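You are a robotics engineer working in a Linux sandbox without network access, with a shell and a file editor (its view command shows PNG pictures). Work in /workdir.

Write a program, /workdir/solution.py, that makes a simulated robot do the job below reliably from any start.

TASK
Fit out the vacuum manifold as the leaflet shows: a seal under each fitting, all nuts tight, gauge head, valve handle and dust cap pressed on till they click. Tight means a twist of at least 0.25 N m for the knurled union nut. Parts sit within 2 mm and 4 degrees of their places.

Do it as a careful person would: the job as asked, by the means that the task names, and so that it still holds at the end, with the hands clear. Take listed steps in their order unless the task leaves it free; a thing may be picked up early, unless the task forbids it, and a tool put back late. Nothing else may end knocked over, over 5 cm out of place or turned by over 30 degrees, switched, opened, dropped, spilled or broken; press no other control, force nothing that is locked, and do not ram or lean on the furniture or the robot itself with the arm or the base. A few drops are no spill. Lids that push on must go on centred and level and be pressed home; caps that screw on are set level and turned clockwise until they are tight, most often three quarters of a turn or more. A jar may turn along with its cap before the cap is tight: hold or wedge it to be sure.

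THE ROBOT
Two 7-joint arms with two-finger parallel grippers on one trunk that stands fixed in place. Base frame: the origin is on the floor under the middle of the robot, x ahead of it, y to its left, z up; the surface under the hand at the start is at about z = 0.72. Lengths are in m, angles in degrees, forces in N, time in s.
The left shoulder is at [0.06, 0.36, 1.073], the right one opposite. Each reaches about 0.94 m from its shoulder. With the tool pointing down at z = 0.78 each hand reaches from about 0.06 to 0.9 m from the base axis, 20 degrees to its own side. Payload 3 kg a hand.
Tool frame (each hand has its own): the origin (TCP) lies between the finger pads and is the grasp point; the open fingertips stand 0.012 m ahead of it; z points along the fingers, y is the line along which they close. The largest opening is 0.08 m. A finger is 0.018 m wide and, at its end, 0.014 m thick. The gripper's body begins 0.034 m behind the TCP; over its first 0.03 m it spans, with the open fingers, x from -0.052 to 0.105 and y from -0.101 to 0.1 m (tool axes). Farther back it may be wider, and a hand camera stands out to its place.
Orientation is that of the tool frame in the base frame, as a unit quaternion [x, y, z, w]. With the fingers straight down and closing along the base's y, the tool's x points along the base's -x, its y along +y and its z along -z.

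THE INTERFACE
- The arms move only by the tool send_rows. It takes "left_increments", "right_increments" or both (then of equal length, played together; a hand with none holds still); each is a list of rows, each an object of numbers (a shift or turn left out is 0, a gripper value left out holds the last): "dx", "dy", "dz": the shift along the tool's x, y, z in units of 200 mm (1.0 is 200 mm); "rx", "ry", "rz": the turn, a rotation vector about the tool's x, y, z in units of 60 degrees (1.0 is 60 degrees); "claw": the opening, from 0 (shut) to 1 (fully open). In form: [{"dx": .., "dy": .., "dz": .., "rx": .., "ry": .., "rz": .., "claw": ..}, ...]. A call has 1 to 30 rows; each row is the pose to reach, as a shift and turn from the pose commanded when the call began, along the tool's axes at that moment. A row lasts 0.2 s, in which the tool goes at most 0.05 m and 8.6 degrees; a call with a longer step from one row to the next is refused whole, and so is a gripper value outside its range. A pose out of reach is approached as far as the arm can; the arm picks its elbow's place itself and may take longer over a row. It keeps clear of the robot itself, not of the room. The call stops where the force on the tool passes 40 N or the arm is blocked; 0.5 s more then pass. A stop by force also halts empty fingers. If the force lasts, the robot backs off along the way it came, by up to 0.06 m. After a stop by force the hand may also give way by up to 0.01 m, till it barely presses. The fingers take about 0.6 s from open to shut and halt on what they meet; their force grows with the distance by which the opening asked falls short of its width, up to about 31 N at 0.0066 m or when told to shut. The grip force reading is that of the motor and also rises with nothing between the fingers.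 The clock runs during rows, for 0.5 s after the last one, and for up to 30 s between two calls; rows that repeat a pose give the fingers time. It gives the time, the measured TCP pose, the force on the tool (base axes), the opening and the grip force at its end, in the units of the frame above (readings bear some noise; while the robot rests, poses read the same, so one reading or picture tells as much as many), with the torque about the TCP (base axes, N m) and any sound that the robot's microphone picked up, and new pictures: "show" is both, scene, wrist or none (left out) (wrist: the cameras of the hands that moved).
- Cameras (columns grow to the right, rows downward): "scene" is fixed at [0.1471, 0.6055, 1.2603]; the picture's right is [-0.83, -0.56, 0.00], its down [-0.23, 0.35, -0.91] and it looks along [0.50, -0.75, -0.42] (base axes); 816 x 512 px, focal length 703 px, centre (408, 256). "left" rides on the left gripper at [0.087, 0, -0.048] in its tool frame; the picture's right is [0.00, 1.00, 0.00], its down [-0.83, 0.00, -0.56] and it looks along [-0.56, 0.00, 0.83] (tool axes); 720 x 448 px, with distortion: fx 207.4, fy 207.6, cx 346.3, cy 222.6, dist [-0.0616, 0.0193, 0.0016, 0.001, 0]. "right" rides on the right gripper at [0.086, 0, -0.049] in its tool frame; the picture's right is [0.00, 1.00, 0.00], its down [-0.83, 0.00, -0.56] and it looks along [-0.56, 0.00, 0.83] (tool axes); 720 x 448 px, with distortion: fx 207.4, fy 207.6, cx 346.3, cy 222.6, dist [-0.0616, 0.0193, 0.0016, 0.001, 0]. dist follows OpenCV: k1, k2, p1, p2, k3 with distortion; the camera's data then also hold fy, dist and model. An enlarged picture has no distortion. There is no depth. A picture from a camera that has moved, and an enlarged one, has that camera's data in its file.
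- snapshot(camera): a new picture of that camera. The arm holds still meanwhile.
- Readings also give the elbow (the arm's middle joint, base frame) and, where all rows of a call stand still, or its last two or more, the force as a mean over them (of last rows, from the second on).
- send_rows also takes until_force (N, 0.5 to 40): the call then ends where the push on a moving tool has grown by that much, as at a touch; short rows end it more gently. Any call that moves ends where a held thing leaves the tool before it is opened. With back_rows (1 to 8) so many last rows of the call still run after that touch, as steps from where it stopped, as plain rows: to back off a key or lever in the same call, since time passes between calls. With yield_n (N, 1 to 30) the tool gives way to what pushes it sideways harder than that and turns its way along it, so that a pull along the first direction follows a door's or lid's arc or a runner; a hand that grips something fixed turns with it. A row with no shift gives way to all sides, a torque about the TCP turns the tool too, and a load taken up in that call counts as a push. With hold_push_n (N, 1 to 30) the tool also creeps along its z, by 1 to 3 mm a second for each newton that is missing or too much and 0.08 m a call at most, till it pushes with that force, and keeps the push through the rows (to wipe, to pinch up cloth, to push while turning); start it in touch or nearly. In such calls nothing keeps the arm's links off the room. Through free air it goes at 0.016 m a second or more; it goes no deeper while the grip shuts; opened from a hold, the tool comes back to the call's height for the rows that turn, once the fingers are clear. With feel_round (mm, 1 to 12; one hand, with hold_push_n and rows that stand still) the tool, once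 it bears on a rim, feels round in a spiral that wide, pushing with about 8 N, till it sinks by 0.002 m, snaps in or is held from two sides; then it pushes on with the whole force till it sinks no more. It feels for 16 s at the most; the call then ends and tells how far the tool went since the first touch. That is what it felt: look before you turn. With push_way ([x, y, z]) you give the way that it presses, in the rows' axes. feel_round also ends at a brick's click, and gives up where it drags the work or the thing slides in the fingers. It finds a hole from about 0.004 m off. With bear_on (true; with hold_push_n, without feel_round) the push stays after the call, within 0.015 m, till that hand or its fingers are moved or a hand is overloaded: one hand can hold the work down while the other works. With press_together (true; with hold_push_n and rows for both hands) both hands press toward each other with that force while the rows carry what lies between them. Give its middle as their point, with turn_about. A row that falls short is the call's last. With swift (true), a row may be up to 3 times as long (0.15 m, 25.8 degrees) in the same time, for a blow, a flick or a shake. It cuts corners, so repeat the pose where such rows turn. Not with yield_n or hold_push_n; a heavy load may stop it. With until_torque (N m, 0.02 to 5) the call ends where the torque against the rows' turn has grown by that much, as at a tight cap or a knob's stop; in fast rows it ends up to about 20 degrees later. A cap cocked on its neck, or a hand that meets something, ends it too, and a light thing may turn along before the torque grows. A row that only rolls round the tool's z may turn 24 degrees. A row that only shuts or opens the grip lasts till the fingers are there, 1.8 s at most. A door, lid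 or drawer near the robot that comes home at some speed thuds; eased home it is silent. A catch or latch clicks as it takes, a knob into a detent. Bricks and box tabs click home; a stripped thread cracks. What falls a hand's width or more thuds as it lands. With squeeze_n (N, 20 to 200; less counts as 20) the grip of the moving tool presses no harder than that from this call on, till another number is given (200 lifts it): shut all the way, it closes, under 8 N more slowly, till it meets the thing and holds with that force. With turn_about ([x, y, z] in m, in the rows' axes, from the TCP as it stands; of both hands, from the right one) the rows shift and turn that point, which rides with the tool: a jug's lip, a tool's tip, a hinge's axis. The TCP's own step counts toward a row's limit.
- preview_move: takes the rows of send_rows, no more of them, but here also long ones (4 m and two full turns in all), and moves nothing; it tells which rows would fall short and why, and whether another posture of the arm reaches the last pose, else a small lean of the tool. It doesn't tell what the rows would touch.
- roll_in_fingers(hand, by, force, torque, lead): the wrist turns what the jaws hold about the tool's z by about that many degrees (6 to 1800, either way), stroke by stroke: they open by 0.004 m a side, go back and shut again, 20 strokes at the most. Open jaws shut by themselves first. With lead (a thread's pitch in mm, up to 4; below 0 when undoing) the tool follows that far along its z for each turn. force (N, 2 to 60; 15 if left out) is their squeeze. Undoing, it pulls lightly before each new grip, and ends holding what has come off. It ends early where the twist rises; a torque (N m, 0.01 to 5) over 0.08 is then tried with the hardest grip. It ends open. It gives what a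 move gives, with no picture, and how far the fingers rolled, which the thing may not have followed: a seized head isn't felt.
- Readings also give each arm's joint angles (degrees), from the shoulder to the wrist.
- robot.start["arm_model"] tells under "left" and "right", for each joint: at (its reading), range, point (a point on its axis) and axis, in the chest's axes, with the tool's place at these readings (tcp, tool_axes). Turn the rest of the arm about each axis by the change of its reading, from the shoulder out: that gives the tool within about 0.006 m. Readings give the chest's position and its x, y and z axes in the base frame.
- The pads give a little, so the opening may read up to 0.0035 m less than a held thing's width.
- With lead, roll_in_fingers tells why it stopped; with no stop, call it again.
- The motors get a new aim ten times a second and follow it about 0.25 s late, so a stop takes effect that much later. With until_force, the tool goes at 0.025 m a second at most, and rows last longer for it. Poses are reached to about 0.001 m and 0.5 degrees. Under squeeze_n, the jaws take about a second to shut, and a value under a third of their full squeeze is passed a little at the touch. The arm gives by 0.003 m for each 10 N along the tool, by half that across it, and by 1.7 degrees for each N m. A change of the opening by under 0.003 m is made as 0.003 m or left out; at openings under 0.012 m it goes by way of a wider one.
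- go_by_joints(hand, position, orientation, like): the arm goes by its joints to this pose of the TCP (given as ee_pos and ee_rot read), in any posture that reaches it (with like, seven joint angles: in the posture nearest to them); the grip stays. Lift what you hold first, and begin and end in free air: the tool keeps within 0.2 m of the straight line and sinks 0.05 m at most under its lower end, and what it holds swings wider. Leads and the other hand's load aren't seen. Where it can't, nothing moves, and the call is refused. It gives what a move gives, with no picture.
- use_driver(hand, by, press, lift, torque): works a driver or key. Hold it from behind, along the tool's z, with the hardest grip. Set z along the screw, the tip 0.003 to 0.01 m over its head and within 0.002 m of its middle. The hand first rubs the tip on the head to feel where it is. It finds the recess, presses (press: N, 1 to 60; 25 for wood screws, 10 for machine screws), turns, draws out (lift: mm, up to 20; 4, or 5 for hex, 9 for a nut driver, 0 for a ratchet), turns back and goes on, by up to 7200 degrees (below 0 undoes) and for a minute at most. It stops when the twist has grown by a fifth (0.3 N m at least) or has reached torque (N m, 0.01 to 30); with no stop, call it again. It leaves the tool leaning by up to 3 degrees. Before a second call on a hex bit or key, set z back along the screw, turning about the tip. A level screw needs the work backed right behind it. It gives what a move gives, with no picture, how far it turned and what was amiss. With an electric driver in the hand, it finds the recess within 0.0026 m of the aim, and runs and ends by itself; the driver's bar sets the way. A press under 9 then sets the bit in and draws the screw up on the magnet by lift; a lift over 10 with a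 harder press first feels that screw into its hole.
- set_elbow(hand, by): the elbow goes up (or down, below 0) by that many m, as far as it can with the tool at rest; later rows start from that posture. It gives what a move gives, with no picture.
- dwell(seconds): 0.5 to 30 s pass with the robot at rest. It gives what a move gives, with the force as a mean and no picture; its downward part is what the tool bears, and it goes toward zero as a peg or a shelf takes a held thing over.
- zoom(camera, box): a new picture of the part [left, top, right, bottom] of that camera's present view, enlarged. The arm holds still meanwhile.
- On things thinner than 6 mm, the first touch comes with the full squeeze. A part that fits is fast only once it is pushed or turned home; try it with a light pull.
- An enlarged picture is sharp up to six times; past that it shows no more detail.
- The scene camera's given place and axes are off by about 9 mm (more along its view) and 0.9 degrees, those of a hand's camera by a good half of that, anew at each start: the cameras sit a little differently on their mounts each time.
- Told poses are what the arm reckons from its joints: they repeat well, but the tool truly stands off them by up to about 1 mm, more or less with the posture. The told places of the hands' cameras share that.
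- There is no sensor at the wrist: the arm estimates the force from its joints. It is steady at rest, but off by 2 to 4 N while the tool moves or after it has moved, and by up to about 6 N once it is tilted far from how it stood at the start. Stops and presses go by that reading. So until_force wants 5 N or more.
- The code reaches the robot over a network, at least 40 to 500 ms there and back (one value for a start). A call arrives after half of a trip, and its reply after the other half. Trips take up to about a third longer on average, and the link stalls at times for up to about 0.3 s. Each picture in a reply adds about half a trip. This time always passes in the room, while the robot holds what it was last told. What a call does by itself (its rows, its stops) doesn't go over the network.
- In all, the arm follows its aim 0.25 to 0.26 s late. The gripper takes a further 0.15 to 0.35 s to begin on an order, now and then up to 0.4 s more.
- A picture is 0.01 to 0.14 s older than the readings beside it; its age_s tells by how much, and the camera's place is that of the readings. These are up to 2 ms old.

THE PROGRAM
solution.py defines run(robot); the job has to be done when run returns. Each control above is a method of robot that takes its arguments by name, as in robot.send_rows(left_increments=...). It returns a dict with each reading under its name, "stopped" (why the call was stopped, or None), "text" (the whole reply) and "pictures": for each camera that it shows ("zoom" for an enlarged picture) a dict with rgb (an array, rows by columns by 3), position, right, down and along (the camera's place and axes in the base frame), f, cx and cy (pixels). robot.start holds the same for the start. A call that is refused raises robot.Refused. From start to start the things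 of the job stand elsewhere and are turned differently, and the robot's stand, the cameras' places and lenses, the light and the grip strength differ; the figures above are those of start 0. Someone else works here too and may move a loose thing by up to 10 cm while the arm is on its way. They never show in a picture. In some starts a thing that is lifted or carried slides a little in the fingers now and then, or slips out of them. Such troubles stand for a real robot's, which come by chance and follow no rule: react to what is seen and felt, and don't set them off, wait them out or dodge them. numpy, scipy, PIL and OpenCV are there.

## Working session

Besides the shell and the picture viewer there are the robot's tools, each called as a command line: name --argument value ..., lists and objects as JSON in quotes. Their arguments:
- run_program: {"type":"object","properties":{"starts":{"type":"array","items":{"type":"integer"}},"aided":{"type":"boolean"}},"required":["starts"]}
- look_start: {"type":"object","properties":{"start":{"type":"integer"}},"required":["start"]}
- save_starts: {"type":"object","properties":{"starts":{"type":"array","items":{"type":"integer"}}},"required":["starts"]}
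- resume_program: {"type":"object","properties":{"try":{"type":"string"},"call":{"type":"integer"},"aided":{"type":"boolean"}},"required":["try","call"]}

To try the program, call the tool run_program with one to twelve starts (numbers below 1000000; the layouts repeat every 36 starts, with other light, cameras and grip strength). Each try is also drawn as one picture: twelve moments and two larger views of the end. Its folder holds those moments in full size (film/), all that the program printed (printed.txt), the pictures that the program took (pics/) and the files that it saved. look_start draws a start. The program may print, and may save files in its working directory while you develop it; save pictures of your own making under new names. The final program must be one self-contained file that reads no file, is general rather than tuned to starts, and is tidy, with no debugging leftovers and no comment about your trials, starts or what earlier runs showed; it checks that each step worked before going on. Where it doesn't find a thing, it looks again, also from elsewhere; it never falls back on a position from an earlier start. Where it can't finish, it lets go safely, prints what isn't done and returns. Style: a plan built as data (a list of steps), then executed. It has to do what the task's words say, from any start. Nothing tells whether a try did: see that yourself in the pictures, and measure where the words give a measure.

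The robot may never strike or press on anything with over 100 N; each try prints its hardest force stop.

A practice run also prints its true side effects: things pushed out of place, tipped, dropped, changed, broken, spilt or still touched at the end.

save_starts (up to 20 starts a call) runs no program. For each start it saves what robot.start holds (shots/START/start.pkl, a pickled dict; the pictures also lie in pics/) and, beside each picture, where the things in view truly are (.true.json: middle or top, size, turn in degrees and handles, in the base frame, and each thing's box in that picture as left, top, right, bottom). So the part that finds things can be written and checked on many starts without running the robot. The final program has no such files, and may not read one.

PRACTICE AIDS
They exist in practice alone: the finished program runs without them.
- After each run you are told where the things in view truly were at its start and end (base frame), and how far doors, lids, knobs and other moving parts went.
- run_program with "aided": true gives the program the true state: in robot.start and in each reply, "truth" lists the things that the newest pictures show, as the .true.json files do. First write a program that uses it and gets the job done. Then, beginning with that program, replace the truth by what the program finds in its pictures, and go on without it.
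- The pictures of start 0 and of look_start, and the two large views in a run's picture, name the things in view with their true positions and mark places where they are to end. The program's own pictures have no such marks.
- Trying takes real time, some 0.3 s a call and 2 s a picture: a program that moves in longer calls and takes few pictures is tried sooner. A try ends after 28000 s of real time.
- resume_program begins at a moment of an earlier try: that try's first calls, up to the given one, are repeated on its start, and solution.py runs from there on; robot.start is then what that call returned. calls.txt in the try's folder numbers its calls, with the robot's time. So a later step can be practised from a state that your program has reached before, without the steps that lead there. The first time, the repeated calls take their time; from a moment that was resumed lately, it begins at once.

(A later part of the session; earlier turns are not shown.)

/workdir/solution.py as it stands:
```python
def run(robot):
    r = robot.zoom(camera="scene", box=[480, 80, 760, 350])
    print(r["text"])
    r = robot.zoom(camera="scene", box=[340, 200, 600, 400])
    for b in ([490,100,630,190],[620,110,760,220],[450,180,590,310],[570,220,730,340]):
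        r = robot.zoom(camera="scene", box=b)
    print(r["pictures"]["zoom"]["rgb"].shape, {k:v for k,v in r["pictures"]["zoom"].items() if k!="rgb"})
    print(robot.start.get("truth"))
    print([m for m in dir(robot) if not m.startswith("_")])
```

```bash
cd /workdir; ls -R runs/003_start7; cat runs/003_start7/printed.txt | head -40; cat runs/003_start7/calls.txt
```

```text
runs/003_start7:
calls.txt
film
film.png
pics
printed.txt
solution.py

runs/003_start7/film:
00_0s.png
01_0s.png
02_0s.png
03_0s.png
04_0s.png
05_0s.png
06_1s.png
07_1s.png
08_1s.png
09_1s.png
10_1s.png
11_1s.png

runs/003_start7/pics:
000_left.json
000_left.png
000_right.json
000_right.png
000_scene.json
000_scene.png
001_zoom.json
001_zoom.png
002_zoom.json
002_zoom.png
003_zoom.json
003_zoom.png
004_zoom.json
004_zoom.png
005_zoom.json
005_zoom.png
006_zoom.json
006_zoom.png
1.90 times; it has an f, cx and cy of its own
(512, 816, 3) {'position': array([-0.0062, -0.8573,  1.2113]), 'right': array([ 0.7166, -0.6974,  0.    ]), 'down': array([-0.2657, -0.273 , -0.9246]), 'along': array([ 0.6448,  0.6626, -0.381 ]), 'f': 3001.0, 'cx': -624.5, 'cy': 153.6, 'age_s': 0.051}
[{'name': 'centring seal', 'centre': [0.837, 0.21, 0.726], 'size': [0.03, 0.029, 0.012], 'yaw': 157.0, 'tilt': 0, 'foot_top_z': [0.72, 0.732]}, {'name': 'sensor tube', 'centre': [0.595, -0.047, 0.747], 'size': [0.031, 0.031, 0.054], 'yaw': 167.0, 'tilt': 0, 'foot_top_z': [0.72, 0.774]}, {'name': 'centring seal', 'centre': [0.521, -0.259, 0.726], 'size': [0.03, 0.029, 0.012], 'yaw': 23.0, 'tilt': 0, 'foot_top_z': [0.72, 0.732]}, {'name': 'brass vent valve', 'centre': [0.68, -0.372, 0.744], 'size': [0.031, 0.031, 0.048], 'yaw': -108.0, 'tilt': 0, 'foot_top_z': [0.72, 0.768]}, {'name': 'centring seal', 'centre': [0.514, -0.113, 0.726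], 'size': [0.03, 0.029, 0.012], 'yaw': 30.0, 'tilt': 0, 'foot_top_z': [0.72, 0.732]}, {'name': 'copper hose barb', 'centre': [0.682, 0.162, 0.747], 'size': [0.031, 0.031, 0.054], 'yaw': -73.0, 'tilt': 0, 'foot_top_z': [0.72, 0.774]}, {'name': 'centring seal', 'centre': [0.649, 0.067, 0.726], 'size': [0.03, 0.029, 0.012], 'yaw': 41.0, 'tilt': 0, 'foot_top_z': [0.72, 0.732]}, {'name': 'blue blanking stub', 'centre': [0.789, -0.491, 0.737], 'size': [0.031, 0.031, 0.034], 'yaw': 173.0, 'tilt': 0, 'foot_top_z': [0.72, 0.754]}, {'name': 'knurled union nut', 'centre': [0.637, -0.236, 0.731], 'size': [0.046, 0.046, 0.023], 'yaw': -123.0, 'tilt': 0, 'foot_top_z': [0.72, 0.743]}, {'name': 'knurled union nut', 'centre': [0.502, -0.4, 0.731], 'size': [0.046, 0.046, 0.023], 'yaw': -111.0, 'tilt': 0, 'foot_top_z': [0.72, 0.743]}, {'name': 'knurled union nut', 'centre': [0.781, -0.364, 0.731], 'size': [0.046, 0.046, 0.023], 'yaw': -156.0, 'tilt': 0, 'foot_top_z': [0.72, 0.743]}, {'name': 'knurled union nut', 'centre': [0.589, -0.413, 0.731], 'size': [0.046, 0.046, 0.023], 'yaw': 145.0, 'tilt': 0, 'foot_top_z': [0.72, 0.743]}, {'name': 'green gauge head', 'centre': [0.618, -0.522, 0.742], 'size': [0.038, 0.038, 0.044], 'yaw': 30.0, 'tilt': 0, 'foot_top_z': [0.72, 0.764]}, {'name': 'black valve handle', 'centre': [0.558, 0.138, 0.727], 'size': [0.035, 0.035, 0.015], 'yaw': 148.0, 'tilt': 0, 'foot_top_z': [0.72, 0.735]}, {'name': 'red dust cap', 'centre': [0.777, 0.116, 0.73], 'size': [0.02, 0.02, 0.02], 'yaw': 84.0, 'tilt': 0, 'foot_top_z': [0.72, 0.74]}]
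['Refused', 'start']
1 0.1 s zoom
2 0.2 s zoom
3 0.3 s zoom
4 0.4 s zoom
5 0.6 s zoom
6 0.7 s zoom
```

View /workdir/runs/003_start7/pics/001_zoom.png

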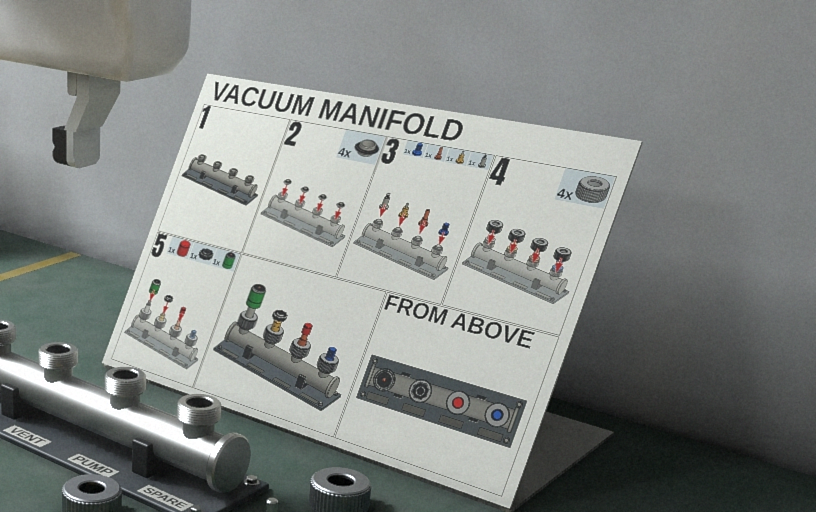

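View /workdir/runs/003_start7/pics/002_zoom.png

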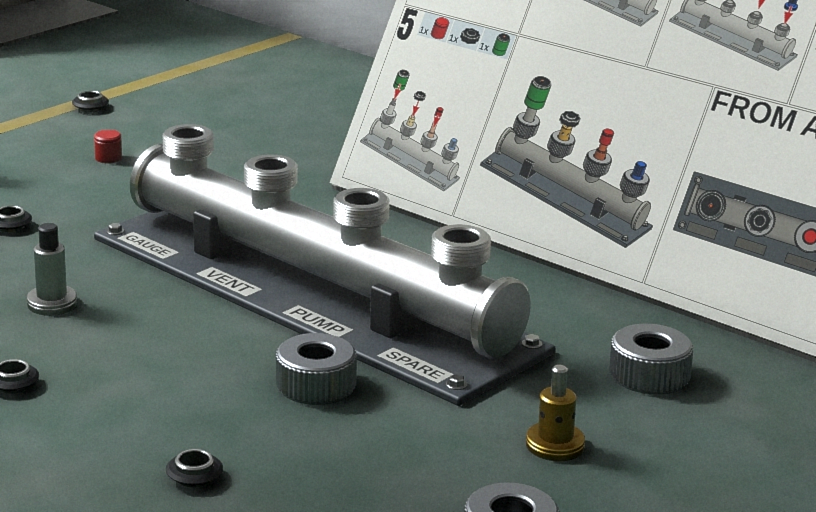

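```bash
cd /workdir; python3 -c "
import cv2, numpy as np
ims=[cv2.imread(f'runs/003_start7/pics/00{i}_zoom.png') for i in (3,4,5,6)]
cv2.imwrite('v/a.png',np.vstack([np.hstack(ims[:2]),np.hstack(ims[2:])]))
"
```

```text
(no output)
```

View /workdir/v/a.png

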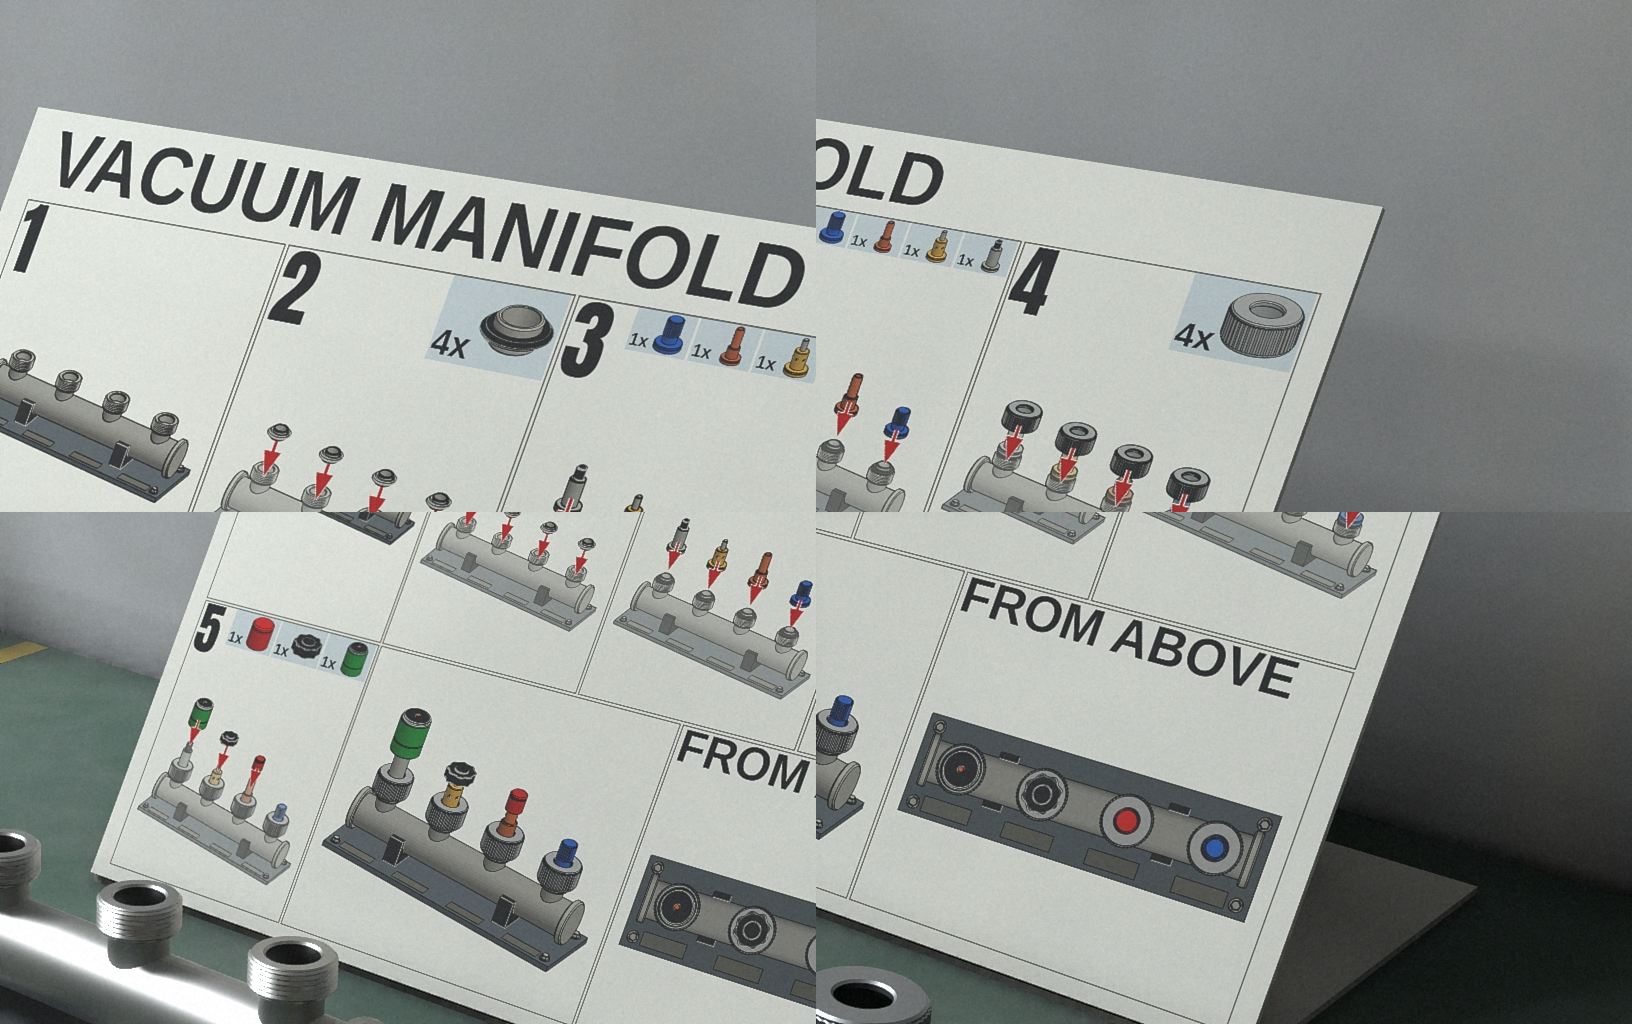

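View /workdir/v/sheet1.png

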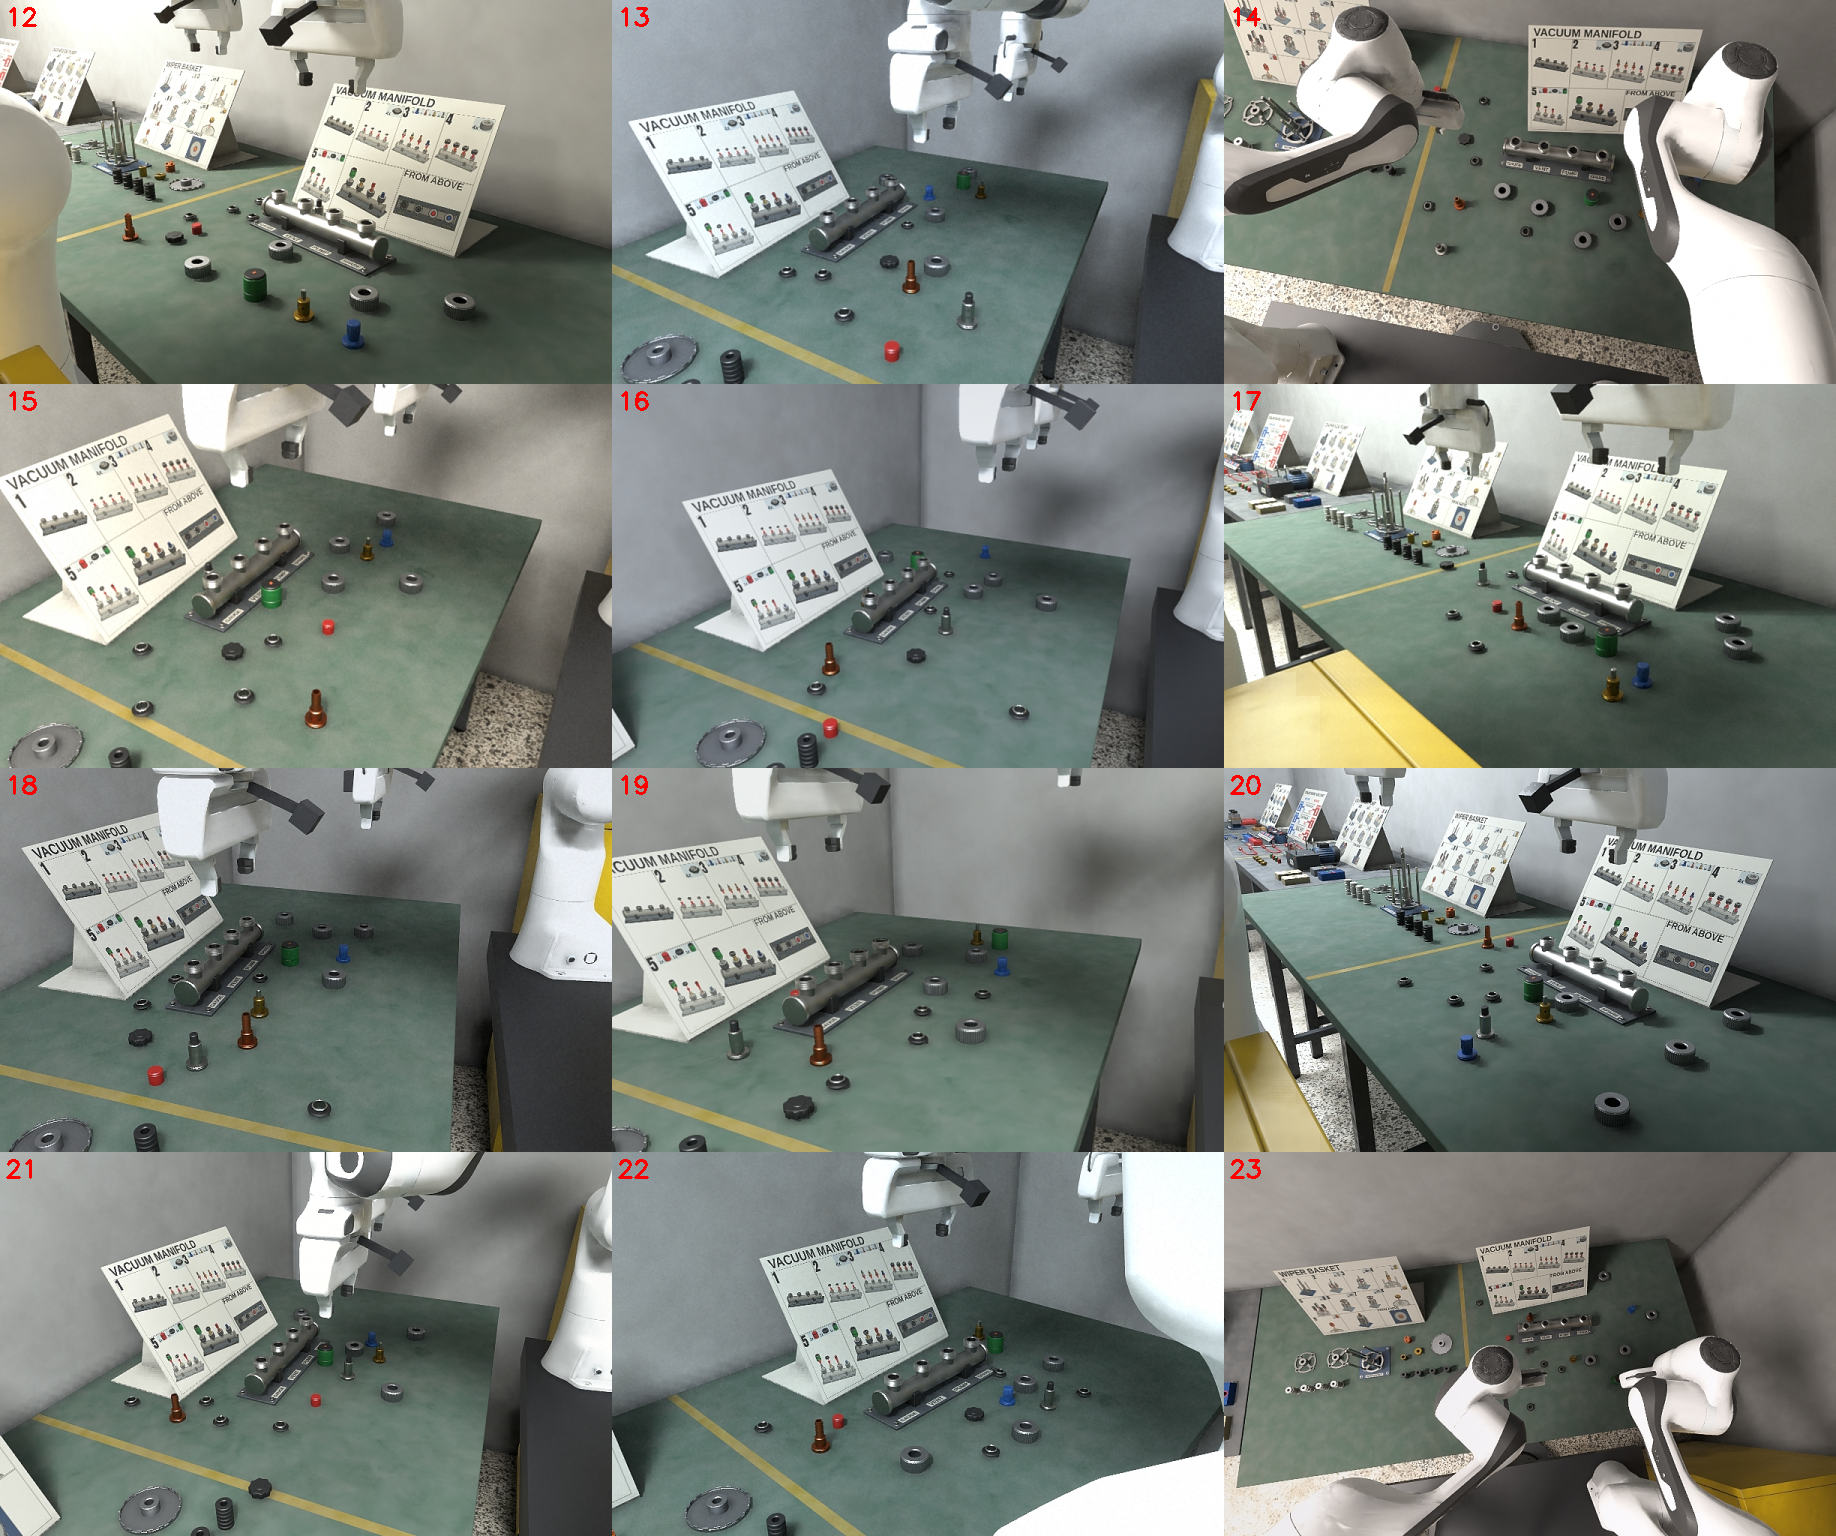

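```bash
mkdir -p /workdir/dev && cd /workdir && cat > dev/base0.py <<'E'
import numpy as np, cv2, pickle, time, json
from scipy.spatial.transform import Rotation as Rot
np.set_printoptions(precision=4, suppress=True, linewidth=160)

def down(yaw=0.0, lean=0.0):
    """tool pointing down; yaw 0: camera toward the robot; lean>0: fingers point away from the camera"""
    R0 = np.array([[-1.,0,0],[0,1,0],[0,0,-1]])
    return Rot.from_euler('z', yaw, degrees=True).as_matrix() @ R0 @ Rot.from_euler('y', -lean, degrees=True).as_matrix()

class Hand:
    def __init__(s, robot, side):
        s.robot, s.side = robot, side
        s.take(robot.start); s.cp, s.cR = s.p.copy(), s.R.copy()
    def take(s, r):
        s.r = r
        s.p = np.array(r[s.side+'_ee_pos']); s.R = Rot.from_quat(r[s.side+'_ee_rot']).as_matrix()
        s.f = np.array(r[s.side+'_force']); s.t=np.array(r[s.side+'_torque']); s.w = r[s.side+'_opening']; s.q=np.array(r[s.side+'_joint angles'])
        return r
    def rows(s, p, R, step=0.045, astep=8.0, claw=None):
        d = s.cR.T @ (np.array(p)-s.cp); rv = Rot.from_matrix(s.cR.T @ R).as_rotvec(degrees=True)
        n = max(1, int(np.ceil(max(np.linalg.norm(d)/step, np.linalg.norm(rv)/astep))))
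        out=[]
        for k in range(1,n+1):
            a=d*k/n/0.2; b=rv*k/n/60
            row=dict(dx=a[0],dy=a[1],dz=a[2],rx=b[0],ry=b[1],rz=b[2])
            if claw is not None: row['claw']=claw
            out.append({k:float(v) for k,v in row.items()})
        return out
    def move(s, p, R=None, step=0.045, astep=8.0, claw=None, **kw):
        R = s.cR if R is None else R
        rows=s.rows(p,R,step,astep,claw)
        assert len(rows)<=30
        r=s.take(s.robot.send_rows(**{s.side+'_increments':rows}, **kw))
        if r['stopped'] or np.linalg.norm(s.p-p)>0.004:
            s.cp,s.cR=s.p.copy(),s.R.copy()
        else:
            s.cp,s.cR=np.array(p,float),R.copy()
        return r
    def rep(s, tag=''):
        print(tag, 't',s.r['time'],'p',s.p,'err',(s.p-s.cp)*1000,'aerr',Rot.from_matrix(s.R@s.cR.T).as_rotvec(degrees=True),'f',s.f,'tq',s.t,'w',s.w,'q',s.q,'stop',s.r['stopped'])
    def zoom_at(s, X, half=60, cam=None):
        c=s.robot.start['pictures'][s.side]
        R0=Rot.from_quat(s.robot.start[s.side+'_ee_rot']).as_matrix(); p0=np.array(s.robot.start[s.side+'_ee_pos'])
        Rc=s.R@R0.T@np.array([c['right'],c['down'],c['along']]).T; pc=s.p+s.R@R0.T@(c['position']-p0)
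        K=np.array([[c['f'],0,c['cx']],[0,c['fy'],c['cy']],[0,0,1]])
        uv=cv2.projectPoints(((np.array(X)-pc)@Rc).reshape(1,3),np.zeros(3),np.zeros(3),K,np.array(c['dist']))[0].ravel()
        hv=half*448/720
        box=[int(uv[0]-half),int(uv[1]-hv),int(uv[0]+half),int(uv[1]+hv)]
        r=s.robot.zoom(camera=s.side,box=box)
        z=r['pictures']['zoom']; print('zoom',box,z['rgb'].shape,{k:v for k,v in z.items() if k!='rgb'})
        return z
E
cat > dev/e1.py <<'E'
def run(robot):
    R=Hand(robot,'right'); L=Hand(robot,'left')
    r=L.move([0.45,0.3,1.05]); L.rep(); print(r['text'])
    r=R.move([0.66,-0.15,0.95],show='wrist'); R.rep(); print(r['text'])
    R.zoom_at([0.74,-0.12,0.78],150)
    r=R.move([0.70,-0.15,0.87],show='wrist'); R.rep()
    R.zoom_at([0.74,-0.15,0.78],60)
    R.zoom_at([0.74,-0.15,0.78],120)
    r=R.move([0.66,-0.251,0.80],show='wrist'); R.rep()
    R.zoom_at([0.656,-0.251,0.735],70)
    r=robot.preview_move(right_increments=R.rows([0.891,-0.489,0.80],down(0),step=1)); print(r)
    r=robot.preview_move(right_increments=R.rows([0.75,0.0,0.80],down(0),step=1)); print(r)
E
cat dev/base0.py dev/e1.py > solution.py
```

```text
(no output)
```

run_program --starts '[0]'

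```text
start 0: the program ran to its end; ended at 9 s after 10 calls; force stops 0; side effects: none; picture: runs/004_start0/film.png
truly, at the start (base frame, m): centring seal middle [0.75, 0.109, 0.726], turned -126.0 degrees; sensor tube middle [0.672, 0.01, 0.747], turned -148.0 degrees; centring seal middle [0.754, 0.24, 0.726], turned -31.0 degrees; brass vent valve middle [0.786, -0.401, 0.744], turned -115.0 degrees; centring seal middle [0.842, 0.157, 0.726], turned -38.0 degrees; copper hose barb middle [0.808, 0.065, 0.747], turned -21.0 degrees; centring seal middle [0.667, -0.057, 0.726], turned 20.0 degrees; blue blanking stub middle [0.657, -0.145, 0.737], turned -22.0 degrees; knurled union nut middle [0.631, 0.084, 0.731], turned 172.0 degrees; knurled union nut middle [0.607, -0.375, 0.731], turned 98.0 degrees; knurled union nut middle [0.891, -0.489, 0.731], turned -152.0 degrees; knurled union nut middle [0.656, -0.251, 0.731], turned 33.0 degrees; green gauge head middle [0.548, -0.238, 0.742], turned 153.0 degrees; black valve handle middle [0.596, -0.014, 0.727], turned -157.0 degrees; red dust cap middle [0.462, -0.085, 0.73], turned 134.0 degrees; black grooved roller middle [0.655, 0.302, 0.74], turned -90.0 degrees
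truly, at the end (base frame, m): centring seal middle [0.75, 0.109, 0.726], turned -126.0 degrees; sensor tube middle [0.672, 0.01, 0.747], turned -148.0 degrees; centring seal middle [0.754, 0.24, 0.726], turned -31.0 degrees; brass vent valve middle [0.786, -0.401, 0.744], turned -115.0 degrees; centring seal middle [0.842, 0.157, 0.726], turned -38.0 degrees; copper hose barb middle [0.808, 0.065, 0.747], turned -21.0 degrees; centring seal middle [0.667, -0.057, 0.726], turned 20.0 degrees; blue blanking stub middle [0.657, -0.145, 0.737], turned -22.0 degrees; knurled union nut middle [0.631, 0.084, 0.731], turned 172.0 degrees; knurled union nut middle [0.607, -0.375, 0.731], turned 98.0 degrees; knurled union nut middle [0.891, -0.489, 0.731], turned -152.0 degrees; knurled union nut middle [0.656, -0.251, 0.731], turned 33.0 degrees; green gauge head middle [0.548, -0.238, 0.742], turned 153.0 degrees; black valve handle middle [0.596, -0.014, 0.727], turned -157.0 degrees; red dust cap middle [0.462, -0.085, 0.73], turned 134.0 degrees; manifold leaflet middle [1.009, -0.138, 0.853], turned -92.0 degrees
grasp_force: 0.1
left_joint angles: [7.4, -25.5, 1.3, 148.0, 0.6, 57.5, 8.2]
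left_elbow: [-0.001, 0.366, 1.394]
right_ee_pos: [0.6597, -0.1493, 0.9496]
right_ee_rot: [-0.001, 1.0, -0.001, -0.001]
right_force: [-1.3, -0.1, 0.1]
right_torque: [0.12, -0.36, 0.06]
right_opening: 0.0799
right_grasp_force: 0.0
right_joint angles: [9.7, 22.9, 10.6, 106.2, -5.3, 51.5, 22.7]
right_elbow: [0.252, -0.312, 1.332]
right joints allow a turn about the tool's z of: [100.0, -260.0]
chest position: [-0.0002, 0.0, 1.0729]
chest axes: [[1.0, 0.0001, 0.0001], [-0.0001, 1.0, 0.0001], [-0.0001, -0.0001, 1.0]]
zoom [218, 141, 518, 327] (450, 720, 3) {'position': array([ 0.5733, -0.1504,  0.9987]), 'right': array([-0.0012,  1.    , -0.0006]), 'down': array([0.8266, 0.0013, 0.5629]), 'along': array([ 0.5629,  0.0002, -0.8266]), 'f': 479.8, 'cx': 306.9, 'cy': 198.3, 'age_s': 0.044}
 t 5.6 p [ 0.7    -0.1497  0.8702] err [0.  0.3 0.2] aerr [0.     0.1146 0.    ] f [0.  0.6 1.9] tq [-0.15 -0.13 -0.14] w 0.0799 q [10.3 36.   8.9 97.9 -7.1 46.7 22.4] stop None
zoom [286, 214, 406, 289] (450, 720, 3) {'position': array([ 0.613 , -0.1502,  0.9182]), 'right': array([-0.001 ,  1.    , -0.0005]), 'down': array([0.8264, 0.0011, 0.5631]), 'along': array([ 0.5631,  0.0001, -0.8264]), 'f': 1232.6, 'cx': 362.3, 'cy': 51.6, 'age_s': 0.042}
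zoom [226, 177, 466, 326] (450, 720, 3) {'position': array([ 0.6129, -0.1503,  0.9182]), 'right': array([-0.0009,  1.    , -0.0004]), 'down': array([0.8262, 0.001 , 0.5634]), 'along': array([ 0.5633,  0.0001, -0.8262]), 'f': 604.0, 'cx': 361.7, 'cy': 138.2, 'age_s': 0.04}
 t 7.7 p [ 0.6597 -0.2506  0.7997] err [-0.3  0.4 -0.3] aerr [ 0.2291 -0.1146  0.1148] f [1.4 0.4 2.4] tq [0.06 0.11 0.03] w 0.0799 q [  3.1  34.6   7.1 113.4  -7.2  32.2  15. ] stop None
zoom [275, 185, 415, 272] (450, 720, 3) {'position': array([ 0.5725, -0.2512,  0.8488]), 'right': array([-0.0009,  1.    , -0.0001]), 'down': array([0.8261, 0.0007, 0.5636]), 'along': array([ 0.5636,  0.0004, -0.8261]), 'f': 1056.3, 'cx': 367.2, 'cy': 195.0, 'age_s': 0.039}
{'stopped': None, 'text': 'right hand would fall short: row 1 (row 1: the arm is stretched; short by 0.046 m and 0.0 degrees; no clear posture reaches the last pose from here)', 'right hand would fall short': 'row 1 (row 1: the arm is stretched; short by 0.046 m and 0.0 degrees; no clear posture reaches the last pose from here)', 'pictures': {}}
{'stopped': None, 'text': 'every row is in reach', 'every row is in reach': '', 'pictures': {}}
```

```bash
cd /workdir; head -c 1500 runs/004_start0/printed.txt; ls runs/004_start0/pics; cat runs/004_start0/calls.txt; python3 -c "
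import cv2, numpy as np,glob
fs=sorted(glob.glob('runs/004_start0/pics/*zoom.png'))
ims=[cv2.imread(f) for f in fs]
print([i.shape for i in ims])
ims=[i[:448] for i in ims]
cv2.imwrite('v/a.png',np.vstack([np.hstack(ims[:2]),np.hstack(ims[2:])]))
"
```

```text
 t 1.9 p [0.4498 0.3003 1.0497] err [-0.2  0.3 -0.3] aerr [-0.1146 -0.2292  0.    ] f [ 0.2  0.8 -0.8] tq [ 0.04  0.07 -0.1 ] w 0.0799 q [  7.4 -25.7   1.2 148.3   0.7  57.2   8.1] stop None
time: 1.9
left_ee_pos: [0.4498, 0.3003, 1.0497]
left_ee_rot: [0.0, 1.0, -0.001, 0.002]
left_force: [0.2, 0.8, -0.8]
left_torque: [0.04, 0.07, -0.1]
left_opening: 0.0799
left_grasp_force: 0.0
left_joint angles: [7.4, -25.7, 1.2, 148.3, 0.7, 57.2, 8.1]
left_elbow: [-0.003, 0.3658, 1.3931]
right_ee_pos: [0.4597, -0.3341, 1.0133]
right_ee_rot: [0.0, 1.0, 0.0, 0.0]
right_force: [-0.1, -0.2, -0.1]
right_torque: [0.03, -0.07, 0.06]
right_opening: 0.0799
right_grasp_force: 0.0
right_joint angles: [0.8, -21.4, 2.9, 150.3, 1.4, 51.1, 2.6]
right_elbow: [0.0209, -0.3561, 1.397]
left joints allow a turn about the tool's z of: [270.0, -160.0]
chest position: [0.0002, 0.0, 1.0729]
chest axes: [[1.0, 0.0001, -0.0003], [-0.0001, 1.0, 0.0001], [0.0003, -0.0001, 1.0]]
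 t 4.0 p [ 0.6597 -0.1493  0.9496] err [-0.3  0.7 -0.4] aerr [-0.1147  0.2292  0.1145] f [-1.3 -0.1  0.1] tq [ 0.12 -0.36  0.06] w 0.0799 q [  9.7  22.9  10.6 106.2  -5.3  51.5  22.7] stop None
time: 4.0
left_ee_pos: [0.4498, 0.3, 1.0502]
left_ee_rot: [0.0, 1.0, 0.0, 0.001]
left_force: [-1.6, 2.3, -0.6]
left_torque: [-0.17, -0.18, -0.14]
left_opening: 0.0799
left_grasp_force: 0.1
left_joint angles: [7.4, -25.5, 1.3, 148.0, 0.6, 57.5, 8.2]
left_elbow: [-0.001, 0.366, 1.394]
right_ee_pos: [0.6597, -0.1493, 0.9496]
right_ee_rot: [-0.001, 1.0, -0.000_left.json
000_left.png
000_right.json
000_right.png
000_scene.json
000_scene.png
002_right.json
002_right.png
003_zoom.json
003_zoom.png
004_right.json
004_right.png
006_zoom.json
006_zoom.png
007_zoom.json
007_zoom.png
008_right.json
008_right.png
009_zoom.json
009_zoom.png
1 1.9 s send_rows
2 4.0 s send_rows
3 4.3 s zoom
4 5.6 s send_rows
5 5.9 s zoom
6 6.2 s zoom
7 7.7 s send_rows
8 8.0 s zoom
9 8.4 s preview_move
10 8.6 s preview_move
[(450, 720, 3), (450, 720, 3), (450, 720, 3), (450, 720, 3)]
```

View /workdir/v/a.png

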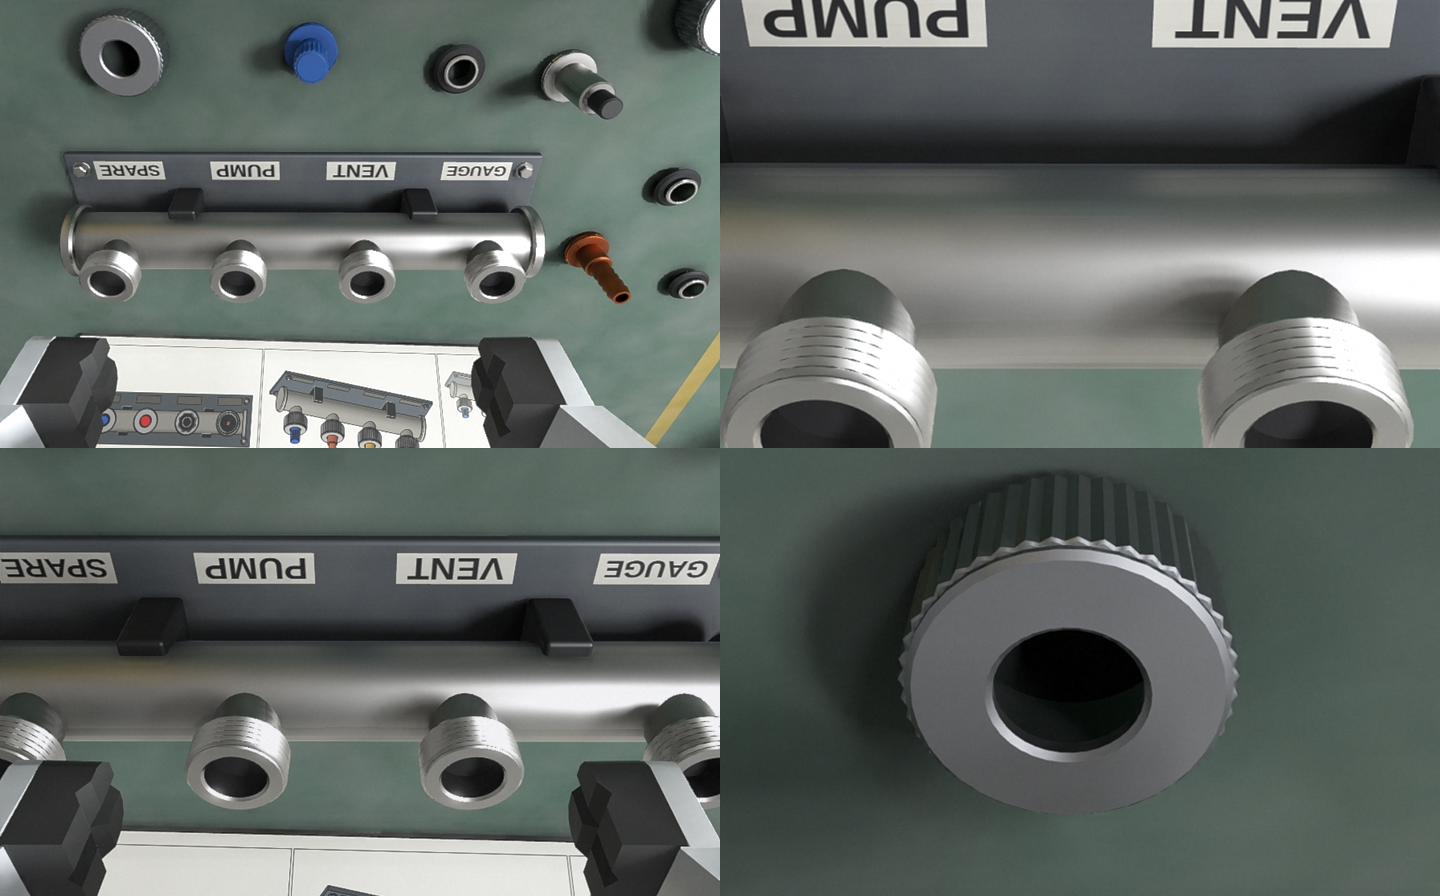

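```bash
cd /workdir && cat > dev/e2.py <<'E'
def scene_zoom(robot,X,half=68):
    c=robot.start['pictures']['scene']
    v=np.array([c['right'],c['down'],c['along']])@(X-c['position'])
    u=v[:2]/v[2]*c['f']+[c['cx'],c['cy']]
    hv=half*512/816
    return robot.zoom(camera='scene',box=[int(u[0]-half),int(u[1]-hv),int(u[0]+half),int(u[1]+hv)])
def run(robot):
    R=Hand(robot,'right'); L=Hand(robot,'left')
    c=robot.start['pictures']['scene']
    P=c['position']+0.6*c['along']
    todo=[('nut',[0.631,0.084],0.736,0),('seal',[0.75,0.109],0.7345,60),('sensor',[0.672,0.01],0.755,0),('handle',[0.596,-0.014],0.735,-40),('cap',[0.462,-0.085],0.738,0),('stub',[0.657,-0.145],0.752,-0),('head',[0.548,-0.238],0.756,0),('barb',[0.808,0.065],0.764,0)]
    R.move([0.35,-0.55,1.05])
    for name,xy,z,yaw in todo:
        print('=====',name)
        L.move([*xy,0.86],down(yaw),claw=0.75)
        L.move([*xy,z+0.03]); L.zoom_at([*xy,0.735],70)
        L.move([*xy,z],step=0.01); L.rep('down')
        L.move(L.cp,claw=0); L.rep('grip'); print(L.r['left_grasp_force'])
        L.move([*xy,0.88],step=0.03); L.rep('up')
        L.zoom_at(L.p,70)
        zt=np.array(c['down']); xt=np.array(c['along']); 
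        zt=zt/np.linalg.norm(zt); xt=-(xt-zt*(xt@zt)); xt/=np.linalg.norm(xt); 
        Rs=np.array([xt,np.cross(zt,xt),zt]).T
        L.move(P,Rs); L.rep('side')
        scene_zoom(robot,L.p+L.R[:,2]*0.008)
        L.move(P,Rs@Rot.from_euler('y',45,degrees=True).as_matrix()); L.rep('under')
        scene_zoom(robot,L.p+L.R[:,2]*0.008)
        L.move([*xy,0.88],down(yaw))
        L.move([*xy,z+0.02]);L.move([*xy,z+0.0005],step=0.008); L.rep('put')
        L.move(L.cp,claw=0.75)
        L.move([*xy,0.86])
E
cat dev/base0.py dev/e2.py > solution.py
```

```text
(no output)
```

run_program --starts '[0]' --aided true

```text
start 0: the program ran to its end; ended at 188 s after 129 calls; force stops 0; side effects: none; picture: runs/005_start0/film.png
truly, at the start (base frame, m): centring seal middle [0.75, 0.109, 0.726], turned -126.0 degrees; sensor tube middle [0.672, 0.01, 0.747], turned -148.0 degrees; centring seal middle [0.754, 0.24, 0.726], turned -31.0 degrees; brass vent valve middle [0.786, -0.401, 0.744], turned -115.0 degrees; centring seal middle [0.842, 0.157, 0.726], turned -38.0 degrees; copper hose barb middle [0.808, 0.065, 0.747], turned -21.0 degrees; centring seal middle [0.667, -0.057, 0.726], turned 20.0 degrees; blue blanking stub middle [0.657, -0.145, 0.737], turned -22.0 degrees; knurled union nut middle [0.631, 0.084, 0.731], turned 172.0 degrees; knurled union nut middle [0.607, -0.375, 0.731], turned 98.0 degrees; knurled union nut middle [0.891, -0.489, 0.731], turned -152.0 degrees; knurled union nut middle [0.656, -0.251, 0.731], turned 33.0 degrees; green gauge head middle [0.548, -0.238, 0.742], turned 153.0 degrees; black valve handle middle [0.596, -0.014, 0.727], turned -157.0 degrees; red dust cap middle [0.462, -0.085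, 0.73], turned 134.0 degrees; black grooved roller middle [0.655, 0.302, 0.74], turned -90.0 degrees
truly, at the end (base frame, m): centring seal middle [0.753, 0.109, 0.726], turned -121.0 degrees; sensor tube middle [0.638, -0.031, 0.731], turned 91.0 degrees; centring seal middle [0.754, 0.24, 0.726], turned -31.0 degrees; brass vent valve middle [0.786, -0.401, 0.744], turned -115.0 degrees; centring seal middle [0.842, 0.157, 0.726], turned -38.0 degrees; copper hose barb middle [0.81, 0.065, 0.747], turned -21.0 degrees; centring seal middle [0.667, -0.058, 0.726], turned 20.0 degrees; blue blanking stub middle [0.657, -0.145, 0.737], turned -32.0 degrees; knurled union nut middle [0.631, 0.084, 0.731], turned 171.0 degrees; knurled union nut middle [0.607, -0.375, 0.731], turned 98.0 degrees; knurled union nut middle [0.891, -0.489, 0.731], turned -152.0 degrees; knurled union nut middle [0.656, -0.251, 0.731], turned 33.0 degrees; green gauge head middle [0.548, -0.238, 0.742], turned 153.0 degrees; black valve handle middle [0.59, -0.008, 0.727], turned -170.0 degrees; red dust cap middle [0.462, -0.085, 0.73], turned 136.0 degrees; manifold leaflet middle [1.009, -0.138, 0.853], turned -92.0 degrees
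72] (450, 720, 3) {'position': array([ 0.4599, -0.238 ,  0.9282]), 'right': array([0.0005, 1.    , 0.0002]), 'down': array([ 0.8275, -0.0005,  0.5616]), 'along': array([ 0.5616, -0.0002, -0.8275]), 'f': 1024.3, 'cx': 362.4, 'cy': -309.3, 'age_s': 0.035}
side t 150.8 p [0.4495 0.1528 1.0088] err [-0.18  0.12  0.32] aerr [ 0.0433 -0.1063  0.0514] f [-0.9  2.8 -0.3] tq [-0.17 -0.14  0.27] w 0.0373 q [ 20.2  -0.7  11.9 126.6 -10.   77.1 -19.9] stop None
under t 153.1 p [0.4501 0.1523 1.0089] err [ 0.42 -0.38  0.42] aerr [ 0.195  -0.1606 -0.1145] f [0.3 3.2 1.7] tq [-0.35 -0.2   0.27] w 0.0373 q [ 27.6  29.   12.4  96.3 -22.9 123.8 -13.5] stop None
put t 159.0 p [ 0.5476 -0.2379  0.7567] err [-0.4  0.1  0.2] aerr [ 0.1146 -0.1146  0.    ] f [-1.9  1.8 -2.3] tq [-0.1  -0.06 -0.08] w 0.0373 q [47.4 67.2  5.7 58.5 -6.7 54.6 53.5] stop None
===== barb
zoom [277, 198, 417, 286] (450, 720, 3) {'position': array([0.7187, 0.064 , 0.8422]), 'right': array([-0.0002,  1.    ,  0.0009]), 'down': array([ 0.8253, -0.0003,  0.5647]), 'along': array([ 0.5647,  0.0009, -0.8253]), 'f': 1050.2, 'cx': 356.8, 'cy': 125.6, 'age_s': 0.038}
down t 169.1 p [0.8063 0.0661 0.7791] err [0. 0. 0.] aerr [0. 0. 0.] f [0.3 1.6 0.5] tq [-0.22 -0.04  0.13] w 0.0604 q [20.8 80.7  2.4 29.7 -2.7 69.5 22.1] stop None
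grip t 170.7 p [0.8064 0.0659 0.7793] err [ 0.1 -0.2  0.2] aerr [-0.     -0.1146 -0.0001] f [0.3 2.5 0.4] tq [-0.29 -0.05  0.09] w 0.0129 q [20.8 80.7  2.4 29.7 -2.7 69.5 22.1] stop None
31.1
up t 172.2 p [0.8079 0.065  0.8797] err [-0.1  0.  -0.3] aerr [0. 0. 0.] f [-0.7  1.5 -2.3] tq [-0.11 -0.1  -0.01] w 0.0129 q [20.6 68.1  2.6 38.1 -2.6 73.7 22.3] stop None
zoom [276, 285, 416, 372] (450, 720, 3) {'position': array([0.7196, 0.0645, 0.9278]), 'right': array([0.0002, 1.    , 0.0005]), 'down': array([ 0.8253, -0.0004,  0.5648]), 'along': array([ 0.5648,  0.0004, -0.8253]), 'f': 1024.3, 'cx': 362.4, 'cy': -309.3, 'age_s': 0.034}
side t 175.3 p [0.4492 0.1535 1.0085] err [-0.48  0.82  0.02] aerr [-0.2285 -0.0879 -0.0154] f [ 0.   1.7 -0.1] tq [ 0.14 -0.05  0.12] w 0.0129 q [ 23.   -0.8   9.  126.8  -9.9  76.9 -20.1] stop None
under t 177.6 p [0.4496 0.153  1.0081] err [-0.08  0.32 -0.38] aerr [-0.0577 -0.1743  0.2304] f [1.  3.7 3.4] tq [-0.42 -0.03  0.48] w 0.0129 q [ 29.7  28.5   9.7  96.7 -22.  123.1 -14.2] stop None
put t 183.9 p [0.808  0.0648 0.779 ] err [0. 0. 0.] aerr [0. 0. 0.] f [-6.7  4.1 18. ] tq [ 0.01 -0.14  0.08] w 0.0129 q [21.  82.2  1.9 27.1 -2.  69.9 21.9] stop None
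```

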